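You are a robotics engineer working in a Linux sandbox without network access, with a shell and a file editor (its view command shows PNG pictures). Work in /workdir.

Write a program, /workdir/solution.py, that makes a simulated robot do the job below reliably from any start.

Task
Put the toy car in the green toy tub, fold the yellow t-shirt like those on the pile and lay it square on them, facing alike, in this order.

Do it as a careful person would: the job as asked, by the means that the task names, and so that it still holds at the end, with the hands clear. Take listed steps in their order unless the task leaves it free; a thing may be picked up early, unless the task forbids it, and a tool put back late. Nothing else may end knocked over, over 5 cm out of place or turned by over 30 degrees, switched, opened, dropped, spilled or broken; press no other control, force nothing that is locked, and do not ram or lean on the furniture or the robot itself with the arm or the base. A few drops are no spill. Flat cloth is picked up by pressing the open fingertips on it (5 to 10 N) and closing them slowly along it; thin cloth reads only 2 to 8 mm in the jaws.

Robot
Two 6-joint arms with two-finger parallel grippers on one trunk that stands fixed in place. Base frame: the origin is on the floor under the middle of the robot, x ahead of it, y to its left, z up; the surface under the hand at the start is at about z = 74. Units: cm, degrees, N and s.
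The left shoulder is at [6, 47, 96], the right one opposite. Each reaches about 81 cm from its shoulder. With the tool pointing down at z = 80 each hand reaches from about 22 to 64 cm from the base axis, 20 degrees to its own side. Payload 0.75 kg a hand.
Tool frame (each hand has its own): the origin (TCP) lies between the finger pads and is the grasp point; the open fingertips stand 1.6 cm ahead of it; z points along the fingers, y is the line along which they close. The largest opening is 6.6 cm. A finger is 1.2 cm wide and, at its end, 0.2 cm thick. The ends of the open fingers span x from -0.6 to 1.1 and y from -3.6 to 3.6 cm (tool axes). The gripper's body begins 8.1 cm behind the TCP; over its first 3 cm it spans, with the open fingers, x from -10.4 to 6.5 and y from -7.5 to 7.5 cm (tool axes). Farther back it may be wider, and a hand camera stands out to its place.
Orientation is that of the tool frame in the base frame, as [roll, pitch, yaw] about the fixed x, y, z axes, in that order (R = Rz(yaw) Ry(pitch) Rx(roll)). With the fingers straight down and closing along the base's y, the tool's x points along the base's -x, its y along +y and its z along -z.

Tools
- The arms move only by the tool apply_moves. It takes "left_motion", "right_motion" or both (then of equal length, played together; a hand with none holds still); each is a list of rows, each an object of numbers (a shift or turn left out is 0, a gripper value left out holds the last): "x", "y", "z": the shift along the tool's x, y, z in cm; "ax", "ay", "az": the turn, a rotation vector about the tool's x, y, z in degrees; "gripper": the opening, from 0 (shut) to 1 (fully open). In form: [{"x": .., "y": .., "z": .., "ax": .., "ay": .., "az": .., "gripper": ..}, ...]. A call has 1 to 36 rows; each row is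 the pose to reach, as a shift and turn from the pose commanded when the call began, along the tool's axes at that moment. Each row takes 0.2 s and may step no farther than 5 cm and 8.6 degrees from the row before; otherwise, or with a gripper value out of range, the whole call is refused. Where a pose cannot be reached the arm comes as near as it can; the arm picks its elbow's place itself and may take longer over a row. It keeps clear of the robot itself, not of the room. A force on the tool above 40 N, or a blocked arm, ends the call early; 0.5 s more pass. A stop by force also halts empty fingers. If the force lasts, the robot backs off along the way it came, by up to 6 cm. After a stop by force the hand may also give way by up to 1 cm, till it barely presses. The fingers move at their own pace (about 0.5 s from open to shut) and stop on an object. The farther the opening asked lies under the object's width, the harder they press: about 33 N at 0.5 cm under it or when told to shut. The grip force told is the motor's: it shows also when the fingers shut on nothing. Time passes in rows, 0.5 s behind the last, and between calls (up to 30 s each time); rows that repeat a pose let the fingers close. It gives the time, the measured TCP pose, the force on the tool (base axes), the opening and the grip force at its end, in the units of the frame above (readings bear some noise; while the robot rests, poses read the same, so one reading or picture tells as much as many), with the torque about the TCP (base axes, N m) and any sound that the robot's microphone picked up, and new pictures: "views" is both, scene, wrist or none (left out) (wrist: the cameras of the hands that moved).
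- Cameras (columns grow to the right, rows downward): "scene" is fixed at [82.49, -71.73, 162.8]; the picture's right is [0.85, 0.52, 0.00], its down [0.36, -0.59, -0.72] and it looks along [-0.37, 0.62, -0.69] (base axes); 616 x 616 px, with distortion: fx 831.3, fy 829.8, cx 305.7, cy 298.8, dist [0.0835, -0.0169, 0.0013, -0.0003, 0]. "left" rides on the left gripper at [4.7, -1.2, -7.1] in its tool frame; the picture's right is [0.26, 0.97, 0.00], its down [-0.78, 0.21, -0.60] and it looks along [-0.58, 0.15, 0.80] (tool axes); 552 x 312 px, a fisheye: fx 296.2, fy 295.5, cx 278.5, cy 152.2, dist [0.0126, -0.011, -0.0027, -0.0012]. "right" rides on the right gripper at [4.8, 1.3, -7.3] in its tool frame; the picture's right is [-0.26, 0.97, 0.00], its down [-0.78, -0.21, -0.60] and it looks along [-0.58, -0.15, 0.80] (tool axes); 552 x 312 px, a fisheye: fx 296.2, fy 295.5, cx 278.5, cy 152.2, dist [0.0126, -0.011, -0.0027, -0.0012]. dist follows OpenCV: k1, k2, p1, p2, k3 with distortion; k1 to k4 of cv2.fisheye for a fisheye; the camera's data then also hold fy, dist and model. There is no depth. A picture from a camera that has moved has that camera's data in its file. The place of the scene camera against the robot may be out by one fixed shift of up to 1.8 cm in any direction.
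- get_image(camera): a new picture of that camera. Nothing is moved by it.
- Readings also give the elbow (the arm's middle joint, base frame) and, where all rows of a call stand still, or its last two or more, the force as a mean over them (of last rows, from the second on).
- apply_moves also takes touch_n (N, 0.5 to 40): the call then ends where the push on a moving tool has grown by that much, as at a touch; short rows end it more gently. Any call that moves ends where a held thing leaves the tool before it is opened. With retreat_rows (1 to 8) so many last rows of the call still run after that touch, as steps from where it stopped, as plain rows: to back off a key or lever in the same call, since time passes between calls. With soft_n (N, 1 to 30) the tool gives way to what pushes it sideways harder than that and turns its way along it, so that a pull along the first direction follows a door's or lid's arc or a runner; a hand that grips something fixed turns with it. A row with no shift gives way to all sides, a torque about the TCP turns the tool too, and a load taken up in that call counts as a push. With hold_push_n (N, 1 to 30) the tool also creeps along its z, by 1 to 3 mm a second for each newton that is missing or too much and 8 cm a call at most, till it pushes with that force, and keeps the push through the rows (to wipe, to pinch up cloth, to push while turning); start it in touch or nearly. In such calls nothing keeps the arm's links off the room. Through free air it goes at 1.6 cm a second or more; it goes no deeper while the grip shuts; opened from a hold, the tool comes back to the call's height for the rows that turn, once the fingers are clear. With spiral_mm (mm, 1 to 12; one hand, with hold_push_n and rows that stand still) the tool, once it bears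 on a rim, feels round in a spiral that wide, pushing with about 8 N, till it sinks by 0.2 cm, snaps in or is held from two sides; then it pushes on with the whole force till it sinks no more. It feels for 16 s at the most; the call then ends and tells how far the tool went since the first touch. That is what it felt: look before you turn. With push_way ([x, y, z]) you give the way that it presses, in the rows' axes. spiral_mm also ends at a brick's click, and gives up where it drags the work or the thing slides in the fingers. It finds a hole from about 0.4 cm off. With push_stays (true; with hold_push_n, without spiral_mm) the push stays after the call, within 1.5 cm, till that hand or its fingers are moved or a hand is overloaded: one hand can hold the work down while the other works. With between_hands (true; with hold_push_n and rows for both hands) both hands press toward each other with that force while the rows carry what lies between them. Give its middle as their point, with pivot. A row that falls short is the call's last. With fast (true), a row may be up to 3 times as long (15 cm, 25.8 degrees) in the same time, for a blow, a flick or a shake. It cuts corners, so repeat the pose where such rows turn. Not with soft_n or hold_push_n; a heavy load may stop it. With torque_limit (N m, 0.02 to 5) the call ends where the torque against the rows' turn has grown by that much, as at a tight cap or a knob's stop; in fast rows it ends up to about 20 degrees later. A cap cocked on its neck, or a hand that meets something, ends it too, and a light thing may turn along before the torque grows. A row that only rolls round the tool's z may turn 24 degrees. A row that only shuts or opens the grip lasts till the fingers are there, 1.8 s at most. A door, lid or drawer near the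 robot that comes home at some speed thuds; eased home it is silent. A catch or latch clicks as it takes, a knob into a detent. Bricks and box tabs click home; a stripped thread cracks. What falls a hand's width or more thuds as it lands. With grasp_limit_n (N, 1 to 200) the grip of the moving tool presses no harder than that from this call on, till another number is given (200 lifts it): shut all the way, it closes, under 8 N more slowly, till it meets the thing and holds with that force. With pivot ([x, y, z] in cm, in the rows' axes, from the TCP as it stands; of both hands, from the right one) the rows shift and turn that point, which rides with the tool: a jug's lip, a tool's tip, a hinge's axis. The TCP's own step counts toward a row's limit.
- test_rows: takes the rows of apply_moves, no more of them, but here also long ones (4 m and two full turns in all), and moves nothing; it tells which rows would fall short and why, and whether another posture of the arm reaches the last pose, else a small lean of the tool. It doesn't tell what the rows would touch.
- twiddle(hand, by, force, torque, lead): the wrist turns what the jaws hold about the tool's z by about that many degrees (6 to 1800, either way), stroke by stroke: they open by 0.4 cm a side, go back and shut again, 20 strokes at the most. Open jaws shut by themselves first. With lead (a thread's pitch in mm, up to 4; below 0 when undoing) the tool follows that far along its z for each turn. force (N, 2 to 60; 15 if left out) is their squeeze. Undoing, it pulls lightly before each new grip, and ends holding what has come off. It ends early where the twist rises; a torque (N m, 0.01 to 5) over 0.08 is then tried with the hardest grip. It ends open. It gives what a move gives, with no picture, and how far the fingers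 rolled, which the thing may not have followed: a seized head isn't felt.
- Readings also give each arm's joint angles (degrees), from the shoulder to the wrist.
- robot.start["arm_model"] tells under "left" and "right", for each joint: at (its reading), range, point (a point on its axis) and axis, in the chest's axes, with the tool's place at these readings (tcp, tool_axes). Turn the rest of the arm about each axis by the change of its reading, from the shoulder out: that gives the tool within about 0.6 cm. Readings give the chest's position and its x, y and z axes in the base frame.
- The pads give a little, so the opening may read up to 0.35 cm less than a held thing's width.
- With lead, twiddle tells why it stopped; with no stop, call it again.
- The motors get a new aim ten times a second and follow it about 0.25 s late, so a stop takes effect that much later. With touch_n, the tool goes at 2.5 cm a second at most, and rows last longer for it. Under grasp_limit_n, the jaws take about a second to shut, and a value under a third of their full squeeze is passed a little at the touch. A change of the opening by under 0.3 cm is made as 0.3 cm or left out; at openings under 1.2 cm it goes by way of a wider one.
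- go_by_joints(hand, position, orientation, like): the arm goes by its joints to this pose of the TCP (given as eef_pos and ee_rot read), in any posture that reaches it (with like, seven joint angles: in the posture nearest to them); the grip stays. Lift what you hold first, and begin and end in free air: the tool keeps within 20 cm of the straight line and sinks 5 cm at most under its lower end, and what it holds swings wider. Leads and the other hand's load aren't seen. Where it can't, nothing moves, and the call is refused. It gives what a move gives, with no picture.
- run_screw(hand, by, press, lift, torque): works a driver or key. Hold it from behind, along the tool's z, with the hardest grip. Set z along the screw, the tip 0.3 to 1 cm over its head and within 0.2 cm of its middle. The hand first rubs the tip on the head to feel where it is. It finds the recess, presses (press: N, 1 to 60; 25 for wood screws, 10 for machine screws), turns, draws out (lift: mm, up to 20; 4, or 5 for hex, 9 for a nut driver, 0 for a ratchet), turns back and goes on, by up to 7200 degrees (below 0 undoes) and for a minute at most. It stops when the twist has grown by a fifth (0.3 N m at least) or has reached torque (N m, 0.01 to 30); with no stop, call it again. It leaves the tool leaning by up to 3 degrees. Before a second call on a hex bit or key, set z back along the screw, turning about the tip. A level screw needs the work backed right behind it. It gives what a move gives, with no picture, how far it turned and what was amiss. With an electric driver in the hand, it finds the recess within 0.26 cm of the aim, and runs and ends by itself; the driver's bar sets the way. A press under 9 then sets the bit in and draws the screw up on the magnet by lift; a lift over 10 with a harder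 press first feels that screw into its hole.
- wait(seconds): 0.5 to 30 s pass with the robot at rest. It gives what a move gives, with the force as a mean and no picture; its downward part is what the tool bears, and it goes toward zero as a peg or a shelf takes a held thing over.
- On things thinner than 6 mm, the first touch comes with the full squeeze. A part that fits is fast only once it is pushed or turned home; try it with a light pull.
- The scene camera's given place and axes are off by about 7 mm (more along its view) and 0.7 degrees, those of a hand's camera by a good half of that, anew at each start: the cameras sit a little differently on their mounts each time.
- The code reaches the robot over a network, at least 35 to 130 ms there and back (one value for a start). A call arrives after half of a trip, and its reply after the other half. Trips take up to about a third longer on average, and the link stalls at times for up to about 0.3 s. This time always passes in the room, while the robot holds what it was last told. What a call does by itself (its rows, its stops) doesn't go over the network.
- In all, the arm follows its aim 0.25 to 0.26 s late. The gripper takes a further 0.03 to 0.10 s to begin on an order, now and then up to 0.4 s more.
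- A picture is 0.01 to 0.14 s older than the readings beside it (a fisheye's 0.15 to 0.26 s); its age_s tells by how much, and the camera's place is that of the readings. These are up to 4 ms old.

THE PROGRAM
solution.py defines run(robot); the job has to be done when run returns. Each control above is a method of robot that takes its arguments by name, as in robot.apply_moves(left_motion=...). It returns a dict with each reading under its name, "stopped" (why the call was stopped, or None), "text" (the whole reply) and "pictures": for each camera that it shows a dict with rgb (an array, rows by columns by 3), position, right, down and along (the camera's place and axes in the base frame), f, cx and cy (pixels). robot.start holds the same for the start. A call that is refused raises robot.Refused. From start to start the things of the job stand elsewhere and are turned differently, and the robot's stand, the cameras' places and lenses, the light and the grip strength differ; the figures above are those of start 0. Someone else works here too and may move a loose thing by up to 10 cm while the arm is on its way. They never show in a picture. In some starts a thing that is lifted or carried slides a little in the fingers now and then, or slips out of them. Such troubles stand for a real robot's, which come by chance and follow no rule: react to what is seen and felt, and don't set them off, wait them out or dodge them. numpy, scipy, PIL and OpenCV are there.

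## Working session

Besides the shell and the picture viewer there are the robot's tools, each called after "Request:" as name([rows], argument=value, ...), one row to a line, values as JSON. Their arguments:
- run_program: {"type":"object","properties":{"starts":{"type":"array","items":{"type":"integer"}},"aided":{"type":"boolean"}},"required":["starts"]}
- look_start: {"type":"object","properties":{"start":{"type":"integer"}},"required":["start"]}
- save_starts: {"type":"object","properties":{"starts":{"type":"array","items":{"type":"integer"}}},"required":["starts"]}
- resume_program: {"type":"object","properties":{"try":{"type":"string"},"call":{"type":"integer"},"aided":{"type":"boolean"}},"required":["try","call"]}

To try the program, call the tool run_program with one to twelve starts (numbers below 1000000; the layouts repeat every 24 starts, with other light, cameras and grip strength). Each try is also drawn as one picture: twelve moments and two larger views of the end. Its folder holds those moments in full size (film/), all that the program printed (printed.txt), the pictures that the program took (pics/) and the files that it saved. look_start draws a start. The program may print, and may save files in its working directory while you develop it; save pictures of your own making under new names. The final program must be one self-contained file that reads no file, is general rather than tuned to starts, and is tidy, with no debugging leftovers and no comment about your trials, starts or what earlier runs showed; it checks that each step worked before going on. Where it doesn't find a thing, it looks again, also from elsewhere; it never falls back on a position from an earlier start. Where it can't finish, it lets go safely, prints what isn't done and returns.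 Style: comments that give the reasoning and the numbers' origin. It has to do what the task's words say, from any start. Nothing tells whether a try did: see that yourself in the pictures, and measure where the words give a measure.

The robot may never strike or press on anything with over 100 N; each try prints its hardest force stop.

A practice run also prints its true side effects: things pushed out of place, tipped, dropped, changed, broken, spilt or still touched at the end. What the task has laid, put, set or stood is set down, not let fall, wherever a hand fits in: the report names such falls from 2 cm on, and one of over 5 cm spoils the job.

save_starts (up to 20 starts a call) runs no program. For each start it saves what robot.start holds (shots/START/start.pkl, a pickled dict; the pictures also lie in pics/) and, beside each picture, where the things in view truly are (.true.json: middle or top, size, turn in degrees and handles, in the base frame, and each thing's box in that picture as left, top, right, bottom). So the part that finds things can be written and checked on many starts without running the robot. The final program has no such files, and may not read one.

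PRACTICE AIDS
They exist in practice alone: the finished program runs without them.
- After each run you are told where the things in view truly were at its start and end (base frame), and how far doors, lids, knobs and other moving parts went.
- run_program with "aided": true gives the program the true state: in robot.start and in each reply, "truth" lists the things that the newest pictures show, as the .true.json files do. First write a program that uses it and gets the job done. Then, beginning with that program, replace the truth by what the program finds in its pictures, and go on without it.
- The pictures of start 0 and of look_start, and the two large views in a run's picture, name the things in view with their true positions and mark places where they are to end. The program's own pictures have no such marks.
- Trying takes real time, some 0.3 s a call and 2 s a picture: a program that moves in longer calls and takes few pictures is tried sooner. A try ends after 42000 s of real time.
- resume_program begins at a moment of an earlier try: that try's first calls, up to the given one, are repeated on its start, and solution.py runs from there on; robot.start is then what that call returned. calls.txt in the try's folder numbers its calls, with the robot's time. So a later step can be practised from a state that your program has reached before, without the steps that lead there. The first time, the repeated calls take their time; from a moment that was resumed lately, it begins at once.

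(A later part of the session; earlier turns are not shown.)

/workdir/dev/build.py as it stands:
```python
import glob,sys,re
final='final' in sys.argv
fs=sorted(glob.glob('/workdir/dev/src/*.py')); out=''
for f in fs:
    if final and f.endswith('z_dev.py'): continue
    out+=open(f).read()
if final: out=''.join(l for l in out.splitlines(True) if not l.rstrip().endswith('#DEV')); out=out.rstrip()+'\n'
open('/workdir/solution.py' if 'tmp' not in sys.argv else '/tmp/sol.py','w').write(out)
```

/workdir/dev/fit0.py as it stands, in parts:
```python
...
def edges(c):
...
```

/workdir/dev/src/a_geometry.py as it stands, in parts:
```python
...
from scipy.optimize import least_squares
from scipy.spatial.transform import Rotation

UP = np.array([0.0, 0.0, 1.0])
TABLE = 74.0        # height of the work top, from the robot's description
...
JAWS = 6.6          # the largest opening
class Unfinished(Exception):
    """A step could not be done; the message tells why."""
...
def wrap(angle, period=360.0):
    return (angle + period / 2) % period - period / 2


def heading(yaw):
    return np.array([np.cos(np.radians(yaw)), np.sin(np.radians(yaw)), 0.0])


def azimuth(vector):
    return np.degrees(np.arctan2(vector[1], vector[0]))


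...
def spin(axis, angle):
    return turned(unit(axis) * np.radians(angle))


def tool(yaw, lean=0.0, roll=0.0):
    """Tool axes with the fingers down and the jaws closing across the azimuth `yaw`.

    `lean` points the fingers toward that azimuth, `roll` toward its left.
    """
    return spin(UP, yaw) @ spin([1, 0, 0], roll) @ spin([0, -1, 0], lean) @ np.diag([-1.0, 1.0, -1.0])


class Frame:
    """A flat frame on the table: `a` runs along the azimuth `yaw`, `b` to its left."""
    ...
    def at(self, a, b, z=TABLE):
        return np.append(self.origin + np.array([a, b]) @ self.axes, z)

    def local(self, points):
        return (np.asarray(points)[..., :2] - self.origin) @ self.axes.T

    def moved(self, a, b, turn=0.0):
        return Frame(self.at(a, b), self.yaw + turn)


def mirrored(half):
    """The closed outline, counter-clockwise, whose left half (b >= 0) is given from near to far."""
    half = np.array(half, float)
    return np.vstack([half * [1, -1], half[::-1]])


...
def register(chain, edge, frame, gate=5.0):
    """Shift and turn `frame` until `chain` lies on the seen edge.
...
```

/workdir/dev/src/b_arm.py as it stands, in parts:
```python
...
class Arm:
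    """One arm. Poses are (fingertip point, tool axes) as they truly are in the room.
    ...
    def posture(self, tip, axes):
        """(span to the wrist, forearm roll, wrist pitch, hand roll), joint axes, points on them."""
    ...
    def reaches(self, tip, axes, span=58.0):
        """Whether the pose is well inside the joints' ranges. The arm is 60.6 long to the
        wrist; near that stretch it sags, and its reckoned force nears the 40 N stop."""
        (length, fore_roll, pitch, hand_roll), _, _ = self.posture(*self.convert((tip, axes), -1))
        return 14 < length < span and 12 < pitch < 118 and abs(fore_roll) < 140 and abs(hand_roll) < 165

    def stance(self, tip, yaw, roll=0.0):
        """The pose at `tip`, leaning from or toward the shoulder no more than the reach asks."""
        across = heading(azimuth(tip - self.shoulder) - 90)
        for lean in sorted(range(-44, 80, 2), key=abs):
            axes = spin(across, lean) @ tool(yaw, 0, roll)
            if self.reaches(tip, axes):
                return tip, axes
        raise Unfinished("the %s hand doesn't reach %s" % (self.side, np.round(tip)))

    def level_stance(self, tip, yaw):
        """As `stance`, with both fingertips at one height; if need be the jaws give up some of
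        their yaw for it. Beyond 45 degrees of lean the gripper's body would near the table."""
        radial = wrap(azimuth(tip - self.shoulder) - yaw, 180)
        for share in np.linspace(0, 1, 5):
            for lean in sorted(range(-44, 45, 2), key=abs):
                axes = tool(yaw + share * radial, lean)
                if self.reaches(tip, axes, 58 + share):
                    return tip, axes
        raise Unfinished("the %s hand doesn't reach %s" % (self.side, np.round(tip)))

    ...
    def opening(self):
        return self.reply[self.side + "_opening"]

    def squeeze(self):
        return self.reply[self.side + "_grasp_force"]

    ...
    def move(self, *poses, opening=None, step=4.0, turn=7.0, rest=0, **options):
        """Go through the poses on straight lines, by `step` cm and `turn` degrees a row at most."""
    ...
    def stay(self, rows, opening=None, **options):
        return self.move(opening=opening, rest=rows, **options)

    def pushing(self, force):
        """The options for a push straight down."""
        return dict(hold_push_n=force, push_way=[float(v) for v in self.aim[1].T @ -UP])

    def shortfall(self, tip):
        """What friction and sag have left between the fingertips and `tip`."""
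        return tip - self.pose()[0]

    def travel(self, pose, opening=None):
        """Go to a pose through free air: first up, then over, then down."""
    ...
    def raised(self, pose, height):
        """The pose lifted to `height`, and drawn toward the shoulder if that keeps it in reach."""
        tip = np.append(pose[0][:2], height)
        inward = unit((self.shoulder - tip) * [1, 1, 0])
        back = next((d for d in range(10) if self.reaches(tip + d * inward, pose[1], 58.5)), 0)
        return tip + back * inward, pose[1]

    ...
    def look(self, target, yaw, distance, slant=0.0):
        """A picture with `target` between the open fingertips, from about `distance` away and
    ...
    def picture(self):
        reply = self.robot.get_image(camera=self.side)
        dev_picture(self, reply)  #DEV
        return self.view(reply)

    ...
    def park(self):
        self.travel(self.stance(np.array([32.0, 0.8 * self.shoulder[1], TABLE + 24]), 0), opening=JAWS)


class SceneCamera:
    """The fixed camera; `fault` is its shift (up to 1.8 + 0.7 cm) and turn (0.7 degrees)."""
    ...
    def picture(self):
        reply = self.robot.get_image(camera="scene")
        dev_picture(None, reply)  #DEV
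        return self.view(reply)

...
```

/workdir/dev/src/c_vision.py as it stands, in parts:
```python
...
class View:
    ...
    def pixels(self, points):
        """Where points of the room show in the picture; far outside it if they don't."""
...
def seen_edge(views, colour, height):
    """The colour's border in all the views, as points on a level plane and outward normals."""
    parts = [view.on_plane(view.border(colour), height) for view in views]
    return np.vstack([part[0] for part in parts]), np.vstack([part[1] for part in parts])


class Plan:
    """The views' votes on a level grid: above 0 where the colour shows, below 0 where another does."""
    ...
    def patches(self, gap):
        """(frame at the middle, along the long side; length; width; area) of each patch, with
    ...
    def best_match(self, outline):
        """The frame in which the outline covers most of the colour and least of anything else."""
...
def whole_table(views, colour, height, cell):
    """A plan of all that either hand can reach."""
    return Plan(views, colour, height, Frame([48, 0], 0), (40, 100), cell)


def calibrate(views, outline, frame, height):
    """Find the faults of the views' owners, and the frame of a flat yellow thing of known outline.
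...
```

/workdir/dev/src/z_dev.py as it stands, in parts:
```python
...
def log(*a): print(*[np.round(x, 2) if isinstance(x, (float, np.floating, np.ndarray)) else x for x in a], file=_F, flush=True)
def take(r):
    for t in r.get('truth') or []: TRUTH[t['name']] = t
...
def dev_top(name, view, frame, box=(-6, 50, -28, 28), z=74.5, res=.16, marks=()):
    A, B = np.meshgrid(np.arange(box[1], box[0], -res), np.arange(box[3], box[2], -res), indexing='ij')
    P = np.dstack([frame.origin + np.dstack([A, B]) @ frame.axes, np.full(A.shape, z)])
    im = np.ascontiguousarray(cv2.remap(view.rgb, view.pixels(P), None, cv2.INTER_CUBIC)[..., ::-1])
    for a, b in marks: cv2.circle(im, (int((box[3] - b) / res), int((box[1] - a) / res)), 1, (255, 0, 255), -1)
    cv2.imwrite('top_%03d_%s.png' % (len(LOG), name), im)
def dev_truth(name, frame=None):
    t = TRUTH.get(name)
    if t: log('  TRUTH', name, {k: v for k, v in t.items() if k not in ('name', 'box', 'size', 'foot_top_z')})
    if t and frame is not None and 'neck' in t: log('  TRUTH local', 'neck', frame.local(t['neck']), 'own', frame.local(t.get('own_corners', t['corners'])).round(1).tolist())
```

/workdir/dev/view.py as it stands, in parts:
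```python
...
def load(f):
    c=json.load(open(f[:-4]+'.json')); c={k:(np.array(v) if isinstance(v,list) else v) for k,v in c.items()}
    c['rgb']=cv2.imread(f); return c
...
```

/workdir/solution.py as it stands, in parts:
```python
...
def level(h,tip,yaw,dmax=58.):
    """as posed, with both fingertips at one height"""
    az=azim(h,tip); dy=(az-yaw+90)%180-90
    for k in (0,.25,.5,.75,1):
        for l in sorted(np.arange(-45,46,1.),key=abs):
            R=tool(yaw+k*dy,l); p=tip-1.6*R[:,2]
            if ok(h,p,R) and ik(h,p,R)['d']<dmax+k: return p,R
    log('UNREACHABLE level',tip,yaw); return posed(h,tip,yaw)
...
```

View /workdir/dev/s.jpg

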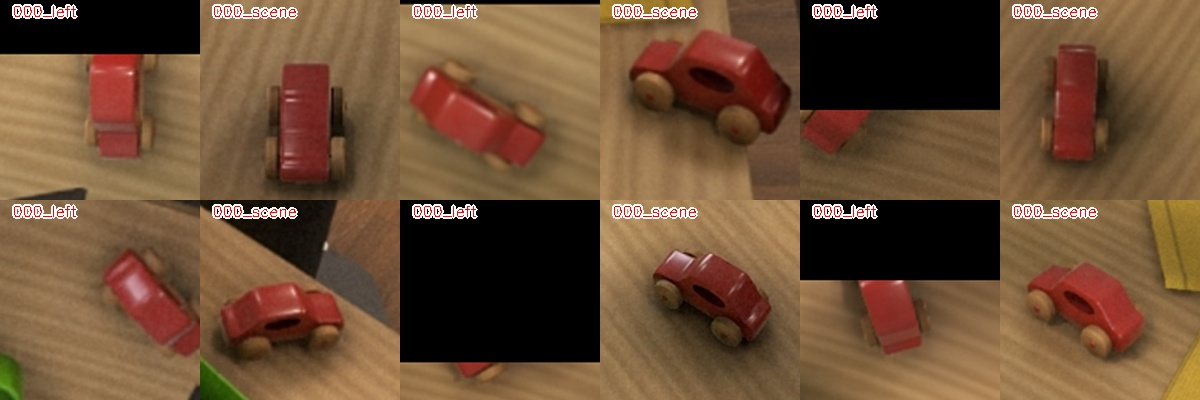

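```bash
cd /workdir/dev/src; python3 - <<'E'
s=open('b_arm.py').read()
old=s[s.index('    def stance(self'):s.index('    def level_stance')]
new='''    def tilted(self, tip, axes, span=58.0):
        """The least lean from or toward the shoulder that brings the pose in reach, and that pose."""
        across = heading(azimuth(tip - self.shoulder) - 90)
        for lean in sorted(range(-44, 90, 2), key=abs):
            if self.reaches(tip, spin(across, lean) @ axes, span):
                return abs(lean), (tip, spin(across, lean) @ axes)
        return np.inf, None

    def stance(self, tip, yaw, roll=0.0):
        """The pose at `tip`, leaning no more than the reach asks."""
        pose = self.tilted(tip, tool(yaw, 0, roll))[1]
        if pose is None:
            raise Unfinished("the %s hand doesn't reach %s" % (self.side, np.round(tip)))
        return pose

'''
open('b_arm.py','w').write(s.replace(old,new))
E
cat > d_car.py <<'E'

# ---------------------------------------------------------------- the things

class Kind:
    """A thing that is found by its colour: the height at which its silhouette is widest, and
    the silhouette's size from above."""

    def __init__(self, name, colour, height, length, width):
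        self.name, self.colour, self.height, self.length, self.width = name, colour, height, length, width

    def spot(self, views, arm, slack):
        """The frame of the patch in the arm's range whose size is right within `slack`, or None."""
        best = slack, None
        for frame, length, width, area in whole_table(views, self.colour, self.height, 0.2).patches(1.2):
            misfit = abs(length - self.length) + abs(width - self.width)
            if (misfit < best[0] and area > 0.4 * length * width
                    and np.linalg.norm(frame.origin - arm.shoulder[:2]) < 85):
                best = misfit, frame
        return best[1]

    def locate(self, arm, views, distance):
        """Find the thing roughly in the views or by searching, then measure it from above."""
        size = self.length + self.width
        guess = self.spot(views, arm, 0.55 * size)      # a slanted or partial view distorts it
        for target in ([guess.origin] if guess else []) + search_places(arm):
            for _ in range(3):
                outward = azimuth(np.append(target, 0) - arm.shoulder)
                view = arm.look(np.append(target, self.height), outward, distance)
                frame = self.spot([view], arm, 0.7 * size)
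                if frame is None:
                    break
                centred, target = np.linalg.norm(frame.origin - target) < 3, frame.origin
                if centred and self.spot([view], arm, 0.22 * size):
                    return frame, view
        raise Unfinished("the %s was not found" % self.name)


def search_places(arm):
    """Spots that together show all of the table that the arm reaches."""
    side = np.sign(arm.shoulder[1])
    return [np.array([x, side * y]) for y in (15, 35, 55, 75, -5) for x in (35, 55)]


# Sizes as measured on the things. Of the car only the red body counts, without the wheels.
CAR = Kind("toy car", "red", TABLE + 2.7, 8.8, 2.9)
TUB = Kind("green tub", "green", TABLE + 4.3, 15.0, 10.0)
PILE = Kind("pile of shirts", "blue", TABLE + 3.7, 22.9, 18.9)


# ---------------------------------------------------------------- the car

class CarJob:
    """Puts the car in the tub."""

    HOLD = 1.3      # fingertips over the car's foot: the pads then lie on its sides, between the wheels
    FLOOR = 0.4     # thickness of the tub's floor

    def __init__(self, arm, scene):
        self.arm, self.scene = arm, scene

    def run(self):
        """Look, and act on what is seen, until the car is seen in the tub."""
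        for _ in range(7):
            before = self.scene.picture()
            tub, view = TUB.locate(self.arm, [before], 30)
            dev_top('tub', view, tub, (-12, 12, -12, 12), TUB.height, .1); log('TUB', tub.origin, tub.yaw); dev_truth('green toy tub')  #DEV
            if self.holds_car(tub, view):
                return
            car, seen = CAR.locate(self.arm, [view, before], 22)
            dev_top('car', seen, car, (-12, 12, -12, 12), CAR.height, .1); log('CAR', car.origin, car.yaw); dev_truth('toy car')  #DEV
            pick, place = self.plan(car, tub)
            if self.pick_up(car, pick):
                self.deliver(pick, place, before)
        raise Unfinished("the car could not be put in the tub")

    def holds_car(self, tub, view):
        """Whether the car lies in the tub: to lie on its floor, it can be off its middle by
        3 cm along it and 2.5 cm across."""
        car = CAR.spot([view], self.arm, 5.0)
        return car is not None and bool(np.all(np.abs(tub.local(car.origin)) < [3.2, 2.8]))

    def plan(self, car, tub):
        """Poses for taking the car and for setting it down along the tub.

        A lean along the car, kept in both, adds reach and leaves the car level. Any other tilt
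        tips the car in the jaws, so it counts five times as much.
        """
        def best(tip, yaws, lean):
            options = [(self.arm.tilted(tip, tool(yaw, lean), 58.5), cost) for yaw, cost in yaws]
            return min(((5 * tilt + cost, pose) for (tilt, pose), cost in options), key=lambda o: o[0])

        car_yaws = [(car.yaw + flip, 0) for flip in (0, 180)]
        tub_yaws = [(tub.yaw + flip + skew, abs(skew)) for flip in (0, 180) for skew in (0, -12, 12)]
        plans = []
        for lean in range(-32, 33, 8):
            pick = best(car.at(0, 0, TABLE + self.HOLD), car_yaws, lean)
            place = best(tub.at(0, 0, TABLE + self.HOLD + self.FLOOR), tub_yaws, lean)
            plans.append((pick[0] + place[0] + abs(lean), pick[1], place[1]))
        cost, pick, place = min(plans, key=lambda plan: plan[0])
        log('PLAN cost', cost)  #DEV
        if cost > 200:
            raise Unfinished("the car or the tub is out of the left hand's reach")
        return pick, place

    def hover(self, pose, height):
        """Stop over the pose; returns the pose, corrected for what the hand is off sideways."""
        above = self.arm.raised(pose, pose[0][2] + height)
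        self.arm.travel(above)
        return pose[0] + self.arm.shortfall(above[0]) * [0.7, 0.7, 0], pose[1]

    def descend(self, pose):
        """Go down gently. Returns whether the hand got there without meeting anything."""
        self.arm.move(pose, step=0.5, touch_n=12)
        left = self.arm.pose()[0][2] - pose[0][2]
        if 0.3 < left < 1.5:        # friction holds the hand back on its way down
            self.arm.move((self.arm.goal()[0] - left * UP, pose[1]), step=0.3)
        return left < 1.5

    def withdraw(self):
        self.arm.move(self.arm.raised(self.arm.goal(), TABLE + 11), step=2.5)

    def pick_up(self, car, pose):
        """Returns whether the car hangs in the jaws."""
        pose = self.hover(pose, 6.0)
        # Someone may have moved the car meanwhile: it has to show between the fingers.
        votes = Plan([self.arm.picture()], "red", CAR.height, car, (3.5, 1.0), 0.2).votes
        log('car share', float((votes > 0).mean()), float((votes < 0).mean()))  #DEV
        if (votes < 0).sum() > 0.6 * (votes > 0).sum():
            return False
        if self.descend(pose):
            self.arm.stay(4, opening=0, grasp_limit_n=30)
        self.withdraw()
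        return self.arm.grip == 0 and self.arm.opening() > 1.5

    def deliver(self, pick, place, before):
        """Set the car down in the tub, or where it stood if the tub is no longer there."""
        pose = self.hover(place, 7.0)
        if self.arm.opening() < 1.5:        # it has slipped out; the next look finds it
            return
        was = cv2.dilate(before.masks["green"] | before.hidden, np.ones((9, 9)))
        now = self.scene.picture().masks["green"]
        log('tub share outside', float((now & ~was & 1).sum() / max(1, now.sum())))  #DEV
        if (now > was).sum() > 0.05 * now.sum() or not self.descend(pose):
            self.withdraw()
            self.descend(self.hover(pick, 7.0))
        self.arm.stay(3, opening=self.arm.opening() + 1.4)      # no wider: the tub's walls are near
        self.withdraw()

E
cat > e_shirt.py <<'E'

# ---------------------------------------------------------------- the shirt

CLOTH = TABLE + 0.25        # top of the flat shirt
# The flat shirt's outline as measured on it: `a` from the middle of the hem, `b` across.
SHIRT = mirrored([(0, 0), (0, 16.62), (26.4, 16.6), (24.9, 20.5), (34.3, 26.4), (39.85, 16.7),
                  (44.3, 6.3), (45.1, 5.45), (43.8, 2.9), (43.55, 0)])
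SLEEVES = {-1: SHIRT[2:6], 1: SHIRT[14:18]}     # by side: -1 is right, 1 is left
COLLAR = SHIRT[6:14]
# A shirt of the pile, about its middle: the same collar at the far end of a rounded rectangle.
FOLDED = mirrored([(0, 0), (0, 8.4), (1.0, 9.45), (20.3, 9.45), (22.1, 6.3), (22.9, 5.45),
                   (21.6, 2.9), (21.35, 0)]) - [PILE.length / 2, 0]
STATIONS = np.arange(2.0, 41.0, 4.0)            # where along the shirt its side edges are measured


def side_profile(edge, frame, side, stations):
    """How far out the cloth reaches on that side at each station; nan where it isn't seen."""
    points, normals = frame.local(edge[0]), edge[1] @ frame.axes.T
    points = points[(side * normals[:, 1] > 0.4) & (np.abs(points[:, 1]) < 32)]
    groups = [side * points[np.abs(points[:, 0] - a) < 2, 1] for a in stations]
    return np.array([np.percentile(group, 75) if len(group) > 3 else np.nan for group in groups])


def end_of(edge, frame, way, across=(0, 7)):
    """Where the cloth ends toward `way` (1 far, -1 near) in a band of |b|; nan if it isn't seen."""
    points, normals = frame.local(edge[0]), edge[1] @ frame.axes.T
    band = (np.abs(points[:, 1]) >= across[0]) & (np.abs(points[:, 1]) <= across[1])
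    ends = points[(way * normals[:, 0] > 0.5) & band & (np.abs(points[:, 0] - 22) < 45), 0]
    return float(np.median(ends)) if len(ends) > 5 else np.nan


def centred(edge, frame, stations):
    """The frame moved onto the line midway between the two side edges."""
    for _ in range(2):
        middle = (side_profile(edge, frame, 1, stations) - side_profile(edge, frame, -1, stations)) / 2
        seen = np.isfinite(middle)
        if seen.sum() >= 3:
            slope, offset = theilslopes(middle[seen], stations[seen])[:2]
            frame = frame.moved(0, offset, np.degrees(np.arctan(slope)))
    return frame


class ShirtJob:
    """Folds the shirt and lays it on the pile."""

    PINCH = 3.5     # opening for a pinch: under 3 cm the cloth stays flat between the fingertips
    MARGIN = 0.8    # the outer fingertip stands this far inside the edge; both have to be on cloth
    ROLL = 45.0     # the hand rolls over with a flap, so that the pinched end lies down too

    def __init__(self, arm, scene, shirt):
        self.arm, self.scene, self.shirt = arm, scene, shirt
        self.outline = SHIRT        # the part of the outline that still lies as it is known
        self.table_edge = min(shirt.at(*corner)[0] for corner in SHIRT)     # no nearer than this
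        self.pile = None

    def run(self):
        self.find_pile()
        self.fold_side(-1)
        self.draw_near()
        self.fold_side(1)
        self.fold_hem()
        self.carry()
        self.inspect()

    # -- looking

    def find_pile(self):
        """The pile's frame: at its middle, `a` toward the collar."""
        views = [self.scene.picture(), self.arm.picture()]
        frame, view = PILE.locate(self.arm, views + SURVEY_VIEWS, 44)
        edge = seen_edge([view], "blue", PILE.height)
        fits = [register(FOLDED, edge, frame.moved(0, 0, turn), 3.0) for turn in (0, 90, 180, 270)]
        self.pile = max(fits, key=lambda fit: fit[1])[0]
        log('PILE', self.pile.origin, self.pile.yaw, np.array([fit[1] for fit in fits])); dev_truth('folded blue t-shirt')  #DEV
        dev_top('pile', view, self.pile, (-17, 17, -17, 17), PILE.height, .1, np.vstack([np.linspace(p, q, 5) for p, q in zip(FOLDED, FOLDED[1:])]))  #DEV

    def look_at(self, a, b, distance=50.0):
        return self.arm.look(self.shirt.at(a, b), self.shirt.yaw, distance, 12)

    def track(self, *views):
        """Follow the shirt's sliding. Returns its seen edge."""
        edge = seen_edge(views, "yellow", CLOTH + 0.1)
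        self.shirt, share = register(self.outline, edge, self.shirt)
        log('TRACK', self.shirt.origin, self.shirt.yaw, share); dev_truth('yellow t-shirt', self.shirt)  #DEV
        return edge

    # -- handling cloth

    def set_on(self, point, yaw, opening, force):
        """Press the open fingertips on the cloth, the jaws closing across the azimuth `yaw`."""
        arm = self.arm
        tip, axes = arm.level_stance(point + 0.4 * UP, yaw)
        arm.travel(arm.raised((tip, axes), tip[2] + 4), opening=opening)
        arm.move((tip + 0.3 * UP, axes), step=2, rest=1)
        aim = tip + 0.3 * UP + arm.shortfall(tip) * [1, 1, 0]
        # The push builds up with a time constant of about a second, and not while the jaws shut.
        arm.move((aim, axes), rest=9, **arm.pushing(force))

    def holds(self):
        """Two plies of cloth read 0.2 in the jaws, empty jaws 0."""
        return self.arm.opening() > 0.08

    def pinch(self, point, yaw, opening=PINCH, force=6):
        """Pinch up a ridge of cloth. Returns where the fingertips stood, or None after a miss."""
        arm = self.arm
        self.set_on(point, yaw, opening, force)
        if not arm.stay(6, opening=0, grasp_limit_n=30, **arm.pushing(force)):
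            arm.stay(4)             # the rising ridge can be taken for a lost grip, which ends the call
        tip, axes = arm.pose()[0], arm.goal()[1]
        arm.move((np.append(arm.goal()[0][:2], tip[2] + 1.5), axes), step=1)
        for _ in range(2):          # jaws that dragged on the table stop short: shut them anew
            if arm.squeeze() < 15:
                arm.stay(1, opening=0.55)
                arm.stay(2, opening=0)
        log('PINCH off', tip - point, arm.opening(), arm.squeeze())  #DEV
        return tip if self.holds() else None

    def lead(self, poses, step=2.0, turn=7.0):
        """Lead the held cloth through the poses. Returns whether it is still held."""
        for _ in range(3):
            if self.arm.move(*poses, step=step, turn=turn) or not self.holds():
                break
            here = self.arm.pose()[0]
            nearest = int(np.argmin([np.linalg.norm(tip - here) for tip, _ in poses]))
            poses = poses[min(nearest + 1, len(poses) - 1):]
        return self.holds()

    def let_go(self, comb=None):
        """Open, and draw the fingers off along their length."""
        arm = self.arm
        arm.stay(3, opening=3.0)
        tip, axes = arm.goal()
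        if comb is not None:
            tip = tip + comb
        way = [arm.tilted(point, axes)[1] for point in (tip, tip - 4 * axes[:, 2], tip - 4 * axes[:, 2] + 4 * UP)]
        arm.move(*[pose for pose in way if pose], step=2)

    def turn_over(self, start, end, height, yaws, roll):
        """The poses of an arch from `start` to `end`, along which the hand yaws and rolls."""
        return [self.arm.stance(start + (end - start) * t + UP * height * min(1, 1.15 * np.sin(np.pi * t)),
                                yaws[0] + (yaws[1] - yaws[0]) * t, roll * min(1, 1.3 * t))
                for t in np.linspace(0, 1, 13)[2:]]

    # -- folding

    def fold_side(self, side):
        """Turn the hem's corner over, then lead the sleeve across, which takes the side along."""
        self.turn_corner(side)
        self.outline = SHIRT[6:] if side < 0 else np.vstack([self.right_fold, COLLAR])
        self.turn_sleeve(side)
        view = self.look_at(19, 4 if side < 0 else 0)
        edge = self.track(view)
        profile = side_profile(edge, self.shirt, side, STATIONS)
        log('PROFILE', side, profile.round(1).tolist()); dev_top('side%d' % side, view, self.shirt)  #DEV
        if side < 0:
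            seen = np.isfinite(profile)
            self.right_fold = np.vstack([(0, 0), (0, 1 - profile[seen][0]), np.c_[STATIONS, -profile][seen]])
            self.outline = np.vstack([self.right_fold, SHIRT[6:]])

    def turn_corner(self, side):
        shirt = self.shirt
        for _ in range(3):
            start = self.pinch(shirt.at(P['ca'], side * (SHIRT[-2, 1] - self.MARGIN - self.PINCH / 2)), shirt.yaw)
            if start is not None:
                break
        else:
            raise Unfinished("the hem's corner could not be pinched")
        end = shirt.at(P['ca'], side * P['cb', side], TABLE + 2)
        self.lead(self.turn_over(start, end, P['ch'], (shirt.yaw, shirt.yaw), side * self.ROLL), step=1.5)
        self.let_go()

    def turn_sleeve(self, side):
        for _ in range(3):
            views = self.look_at(19, 4 if side < 0 else 0), self.look_at(32, side * 15, 38)
            edge = self.track(*views)
            sleeve, share = register(SLEEVES[side], edge, self.shirt)
            log('SLEEVE', self.shirt.local(sleeve.at(30, side * 23)), sleeve.yaw - self.shirt.yaw, share, 'prof', side_profile(edge, self.shirt, side, STATIONS[:6]).round(1).tolist()); dev_top('corner%d' % side, views[0], self.shirt)  #DEV
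            low, high = np.abs(SHIRT[3:5])
            cuff = Frame(low + 0.8 * (high - low), azimuth(high - low))
            grasp, inner = cuff.at(0, -self.MARGIN - self.PINCH / 2), cuff.at(0, -self.MARGIN - self.PINCH)
            start = self.pinch(sleeve.at(grasp[0], side * grasp[1]), sleeve.yaw + side * cuff.yaw)
            if start is not None:
                break
        else:
            raise Unfinished("the sleeve could not be pinched")
        end = self.shirt.at(inner[0] + P['da', side], side * (2 * P['bf', side] - inner[1]), TABLE + 2.2)
        yaws = self.shirt.yaw + side * cuff.yaw * np.array([1, -1])
        self.lead(self.turn_over(start, end, P['hk', side] * np.linalg.norm(end - start) / 2, yaws, side * self.ROLL))
        self.let_go()

    def draw_near(self):
        """Slide the shirt to the right until its left cuff is in easy reach, or the pile is near."""
        arm = self.arm
        for _ in range(3):
            cuff = (self.shirt.at(31, 21) - arm.shoulder)[:2]
            wanted = cuff[1] - np.sqrt(max(66.0 ** 2 - cuff[0] ** 2, 0))
            corners = self.shirt.local([self.pile.at(a, b) for a, b in FOLDED])
            room = -corners[:, 1].max() - PILE.width / 2 - 5
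            log('DRAG wanted', wanted, 'room', room)  #DEV
            way = min(wanted, room)
            if way < 2.5:
                return
            self.set_on(self.shirt.at(20.5, 6), self.shirt.yaw + 90, JAWS, P['df'])
            start, (tip, axes) = arm.pose()[0], arm.goal()
            arm.move((tip - (way + 1) * heading(90), axes), step=0.8, **arm.pushing(P['df']))
            slid = arm.pose()[0] - start
            arm.move((arm.pose()[0] + 4 * UP, axes), step=1.5)
            self.shirt = Frame(self.shirt.origin + slid[:2], self.shirt.yaw)
            log('slid', slid, self.shirt.origin)  #DEV
            view = self.look_at(19, 4)
            self.track(view)
            dev_top('drag', view, self.shirt)  #DEV

    def fold_hem(self):
        """Lead the hem up to the collar, after drawing the collar into reach by it."""
        arm = self.arm
        for _ in range(3):
            view = self.look_at(17, 0)
            edge = seen_edge([view], "yellow", CLOTH + 0.2)
            strip = centred(edge, self.shirt, STATIONS)
            self.shirt = strip = strip.moved(end_of(edge, strip, -1, (0, 5)), 0)
            neck = end_of(edge, strip, 1, (0, 3))
            log('STRIP neck', neck, 'width', (side_profile(edge, strip, 1, STATIONS) + side_profile(edge, strip, -1, STATIONS)).round(1).tolist()); dev_top('strip', view, strip); dev_truth('yellow t-shirt', strip)  #DEV
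            start = self.pinch(strip.at(self.MARGIN + P['hw'] / 2, 0), strip.yaw + 90, P['hw'])
            if start is not None:
                break
        else:
            raise Unfinished("the hem could not be pinched")
        inner = self.MARGIN + P['hw']
        goal = neck - inner + P['hd']
        pull = np.linalg.norm((strip.at(goal, 0) - arm.shoulder)[:2]) - 50
        pull = float(np.clip(min(pull, start[0] - 19, 16), 0, None))
        log('PULL', pull)  #DEV
        lifted = start - pull * strip.ahead + 4 * UP
        end = strip.at(goal - pull, 0, TABLE + 3)
        yaw = strip.yaw + 90
        self.lead([arm.stance(start + 3 * UP, yaw), arm.stance(lifted, yaw)], step=1.5)
        self.lead(self.turn_over(lifted, end, P['hh'], (yaw, yaw), P['hr']))
        self.scene.picture()  #DEV
        self.let_go(P['comb'] * strip.ahead)
        self.shirt = strip.moved(21.7 - pull, 0)

    def measure_packet(self, height):
        view = self.arm.look(self.shirt.at(10, 0, height), self.shirt.yaw, 44, 5)
        edge = seen_edge([view], "yellow", height)
        stations = np.arange(3.0, 20.0, 3.0)
        packet = centred(edge, self.shirt, stations)
        self.shirt = packet = packet.moved(end_of(edge, packet, -1), 0)
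        log('PACKET', packet.origin, packet.yaw, 'length', end_of(edge, packet, 1, (4, 6.5)), 'width', (side_profile(edge, packet, 1, stations) + side_profile(edge, packet, -1, stations)).round(1).tolist()); dev_truth('yellow t-shirt', packet)  #DEV
        dev_top('packet', view, packet, (-6, 30, -18, 18), height, .1); self.scene.picture()  #DEV

    def carry(self):
        """Lift the packet by its fold, turn it about, and drag it down onto the pile."""
        arm = self.arm
        self.find_pile()
        for _ in range(3):
            self.measure_packet(TABLE + 1)
            packet = self.shirt
            start = self.pinch(packet.at(P['fm'] + P['fw'] / 2, 0, TABLE + 1.5), packet.yaw + 90, P['fw'], P['ff'])
            if start is not None:
                break
        else:
            raise Unfinished("the folded shirt could not be pinched")
        pile, top, yaw = self.pile, TABLE + 4.2, packet.yaw + 90
        hang = packet.at(14, 0, top + 25)
        self.lead([arm.stance(point, yaw) for point in (packet.at(5, 0, TABLE + 9), packet.at(11, 0, TABLE + 20), hang)])
        self.scene.picture()  #DEV
        over, turn = pile.at(P['x0'], 0, top + 25), wrap(pile.yaw - packet.yaw) - 180
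        self.lead([arm.stance(hang + (over - hang) * t, yaw + turn * t) for t in np.linspace(0, 1, 13)[1:]], turn=5)
        self.scene.picture()  #DEV
        end = -PILE.length / 2 + P['x1']
        way = [(P['x0'] + (end - P['x0']) * t, 2.0 + 18.5 * (1 - t ** P['pw'])) for t in np.linspace(0, 1, 9)]
        poses = [arm.stance(pile.at(a, 0, top + z), yaw + turn, -P['lr'] * t) for (a, z), t in zip(way, np.linspace(0, 1, 9))]
        self.lead(poses[:5], step=1.5)
        self.scene.picture()  #DEV
        self.lead(poses[5:], step=1.5)
        self.scene.picture()  #DEV
        self.let_go()
        self.shirt = pile.moved(-PILE.length / 2, 0)

    def inspect(self):
        self.measure_packet(TABLE + 5.2)
        log('RESULT', self.pile.local(self.shirt.origin) + [PILE.length / 2, 0], wrap(self.shirt.yaw - self.pile.yaw))  #DEV
        dev_top('end', self.arm.picture(), self.pile, (-18, 18, -18, 18), TABLE + 5.2, .1, np.vstack([np.linspace(p, q, 5) for p, q in zip(FOLDED, FOLDED[1:])]))  #DEV
        self.arm.look(self.pile.at(0, 0, TABLE + 5), self.pile.yaw - 70, 28, 62)  #DEV

E
cat > f_run.py <<'E'

# ---------------------------------------------------------------- the job

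SURVEY_VIEWS = []


def survey(robot, left, right, scene):
    """Find the flat shirt, and use its known outline to calibrate both arms and the cameras."""
    views = [owner.view(robot.start) for owner in (scene, left, right)]
    shirt = whole_table(views, "yellow", CLOTH, 1.0).best_match(SHIRT)
    # Each joint's offset shows only if the views differ in that joint's angle.
    for a, b, turn, distance, slant in ((20, 0, 0, 48, 15), (28, 10, 35, 36, 30), (12, -10, 80, 36, 5), (30, -16, -35, 32, 5)):
        views.append(right.look(shirt.at(a, b), shirt.yaw + turn, distance, slant))
    right.park()
    for a, b, turn, distance, slant in ((14, 10, -75, 38, 25), (28, 18, -25, 34, 10)):
        views.append(left.look(shirt.at(a, b), shirt.yaw + turn, distance, slant))
    shirt, misfits = calibrate(views, SHIRT, shirt, CLOTH)
    log('CALIB', np.round(misfits, 1), right.fault.round(1), shirt.origin, shirt.yaw); dev_truth('yellow t-shirt', shirt)  #DEV
    SURVEY_VIEWS[:] = views
    return shirt


def run(robot):
    dev_start(robot)  #DEV
    left, right, scene = Arm(robot, "left"), Arm(robot, "right"), SceneCamera(robot)
    try:
        shirt = survey(robot, left, right, scene)
        CarJob(left, scene).run()
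        left.park()
        ShirtJob(right, scene, shirt).run()
        right.park()
    except Unfinished as trouble:
        print("Not done:", trouble)
        log('NOT DONE', trouble)  #DEV
E
cat >> z_dev.py <<'E'
P = {}
def dev_start(robot):
    take(robot.start); g = np.random.default_rng(int(robot.start['pictures']['scene']['rgb'].sum()) % 100003 + SEED)
    U = lambda a, b: round(float(g.uniform(a, b)), 2); C = lambda *v: v[int(g.integers(len(v)))]
    P.update(ca=3., ch=3., df=C(4, 7), hw=C(3.5, 4.5), hd=U(0, 1.5), hh=U(7, 11), hr=30, comb=C(0, 4), fm=C(.8, 1.5), fw=C(3.5, 5.), ff=C(6, 9), x0=U(13, 17), x1=1., pw=C(1.3, 2.), lr=C(20, 45))
    for s in (-1, 1): P.update({('cb', s): U(6.2, 8), ('da', s): U(-2.5, 0), ('bf', s): U(9.2, 10.2), ('hk', s): U(.4, .62)})
    log('PARAMS', P)
SEED = 0
E
sed -i 's/^from scipy.spatial.transform import Rotation/from scipy.spatial.transform import Rotation\nfrom scipy.stats import theilslopes/' a_geometry.py
cat > /workdir/dev/fake.py <<'E'
"""kinematic stand-in with flat drawings of the things: checks that the program runs and its rows are legal"""
import pickle,sys,json,os,numpy as np,cv2
from scipy.spatial.transform import Rotation as Rot
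PILES={3:(44.7,-66.3,18),5:(50.6,-63.3,18),10:(46.7,-67,-5),11:(48.4,-73.4,27),12:(40,-51.6,-21),16:(41.4,-64.3,-5),22:(49.7,-69.2,13),2:(37,-67.7,-6),8:(37.1,-62.3,0),9:(43.1,-59.9,-13),0:(47.9,-66.8,-19),23:(42.2,-67.8,-21),13:(41.8,-63.9,15)}
class Fake:
    class Refused(Exception): pass
    def __init__(s,n,G):
        s.G=G; s.start=pickle.load(open(f'/workdir/shots/{n}/start.pkl','rb')); T={}
        for c in('scene','left','right'):
            for t in json.load(open(f'/workdir/shots/{n}/pics/000_{c}.true.json'))['things']: T[t['name']]=t
        F=G['Frame']; t=T['yellow t-shirt']; c=np.array(t['own_corners'])[:,:2]; o=(c[0]+c[1])/2; s.shirt=F(o,G['azimuth'](np.array(t['neck'][:2])-o))
        s.car=F(T['toy car']['centre'],T['toy car']['yaw']); s.tub=F(T['green toy tub']['centre'],T['green toy tub']['yaw']); p=PILES.get(n,(48,-67,10)); s.pile=F(p,p[2])
        s.s=dict(s.start); s.t=0; s.stage=0; s.rel={}; s.cams=s.start['pictures']; s.rays={}; s.held=None
        for h in('left','right'):
            p,R=s.pose(h); c=s.cams[h]; s.rel[h]=(R.inv().apply(c['position']-p),R.inv().apply([c['right'],c['down'],c['along']]))
        s.start=dict(s.start,pictures={c:s.get_image(c)['pictures'][c] for c in s.cams})
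    def pose(s,h): return np.array(s.s[h+'_eef_pos']),Rot.from_euler('xyz',s.s[h+'_ee_rot'],degrees=True)
    def apply_moves(s,**k):
        for h in('left','right'):
            rows=k.get(h+'_motion')
            if not rows: continue
            assert len(rows)<=36; n=len(rows)
            p0,R0=s.pose(h); d0=np.zeros(3);r0=Rot.identity(); was=s.s[h+'_opening']; tips=[]
            for r in rows:
                d=np.array([r.get(a,0) for a in'xyz']); q=Rot.from_rotvec(np.radians([r.get(a,0) for a in('ax','ay','az')]))
                assert np.linalg.norm(d-d0)<=5 and np.degrees((r0.inv()*q).magnitude())<=8.6,(d,d0); d0,r0=d,q
                assert 0<=r['gripper']<=1; s.s[h+'_opening']=max(.3 if h=='right' else 2.5,r['gripper']*6.6); s.s[h+'_grasp_force']=30.*(r['gripper']==0)
                tips.append((p0+R0.apply(d)+(R0*q).apply([0,0,1.6]),(R0*q).as_matrix()))
            bad=[i for i,t in enumerate(tips) if not s.arms[h].reaches(*t,59.6)]
            if bad: print('  !! reach',h,round(s.t),bad,np.round(tips[bad[0]][0]),np.round(s.arms[h].posture(*tips[bad[0]])[0]))
            s.s[h+'_eef_pos']=list(p0+R0.apply(d0)); s.s[h+'_ee_rot']=list((R0*r0).as_euler('xyz',degrees=True)); F=s.G['Frame']; tip=tips[-1][0]
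            if 'hold_push_n' in k and was>6 and s.s[h+'_opening']>6 and tip[2]<76: s.shirt=F(s.shirt.origin+R0.apply(d0)[:2],s.shirt.yaw)
            if h=='left' and was==2.5 and s.s[h+'_opening']>3: s.car=F(tip,s.tub.yaw)
            if h=='right' and was==.3 and s.s[h+'_opening']>2:
                s.stage+=1
                if s.stage==5: s.shirt=s.shirt.moved(s.shirt.local(tip)[0]-39+21.7,0)
                if s.stage==6: s.shirt=s.pile.moved(-11,0)
        s.t+=.2*n+.6; s.s.update(time=round(s.t,1),stopped=None,text=''); return dict(s.s)
    def get_image(s,camera):
        G=s.G; c=dict(s.cams[camera])
        if camera!='scene':
            p,R=s.pose(camera); c['position']=p+R.apply(s.rel[camera][0]); c['right'],c['down'],c['along']=R.apply(s.rel[camera][1])
        class O: fault=np.zeros(6)
        v=G['View'](c,O,np.eye(6)); im=np.zeros_like(c['rgb']); im[:]=(170,135,92); S=G['SHIRT']; rect=lambda l,w:np.array([(-l,-w),(l,-w),(l,w),(-l,w),(-l,-w)])/2
        shape=[S,S,np.vstack([[(0,0),(0,-9),(43,-9)],S[6:]]),np.vstack([[(0,0),(0,-9),(43,-9)],S[6:]]),np.vstack([[(0,0),(0,-9),(43,-9)],S[6:14],[(43,9),(0,9),(0,0)]]),G['FOLDED']+[11.45,0]][min(s.stage,5)]
        for fr,ch,z,col in((s.pile,G['FOLDED'],77.7,(65,85,120)),(s.shirt,shape,74.3 if s.stage<6 else 79.2,(180,140,48)),(s.tub,rect(15,10),78.3,(80,125,30)),(s.car,rect(8.8,2.8),76.7,(130,45,38))):
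            pts=np.vstack([np.linspace(fr.at(*a,z),fr.at(*b,z),30) for a,b in zip(ch,ch[1:])]); uv=v.pixels(pts); uv=uv[uv[:,0]>-999]
            if len(uv)>3: cv2.fillPoly(im,[np.round(uv*16).astype(np.int32)],col,cv2.LINE_AA,4)
        if camera!='scene':
            for f in([(178,120),(186,140),(165,312),(0,312),(0,215)],[(360,72),(552,105),(552,312),(455,312),(362,100)]):
                f=np.array(f,np.int32)
                if camera=='left': f[:,0]=552-f[:,0]
                cv2.fillPoly(im,[f],(48,44,42))
        c['rgb']=im; return dict(stopped=None,text='',pictures={camera:c})
if __name__=='__main__':
    os.makedirs('/tmp/fk',exist_ok=True); os.chdir('/tmp/fk'); src=open('/workdir/solution.py').read()
    for n in sys.argv[1:]:
        g={}; exec(compile(src,'/workdir/solution.py','exec'),g); f=Fake(int(n),g); f.arms={h:g['Arm'](f,h) for h in('left','right')}; g['run'](f); print(n,'t',round(f.t),'stage',f.stage)
E
cd /workdir; python3 dev/build.py; time python3 dev/fake.py 3 5 12
```

```text
  !! reach left 31 [2, 3, 4, 5] [30.  1. 85.] [ 53.   0.  72. 165.]
3 t 204 stage 6
Not done: the right hand doesn't reach [ 69. -18.  78.]
5 t 79 stage 1
  !! reach right 209 [13, 14] [ 33. -44. 113.] [ 50.   6. 119.  24.]
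12 t 220 stage 6
real	0m16.838s
user	0m25.887s
sys	0m1.854s
```

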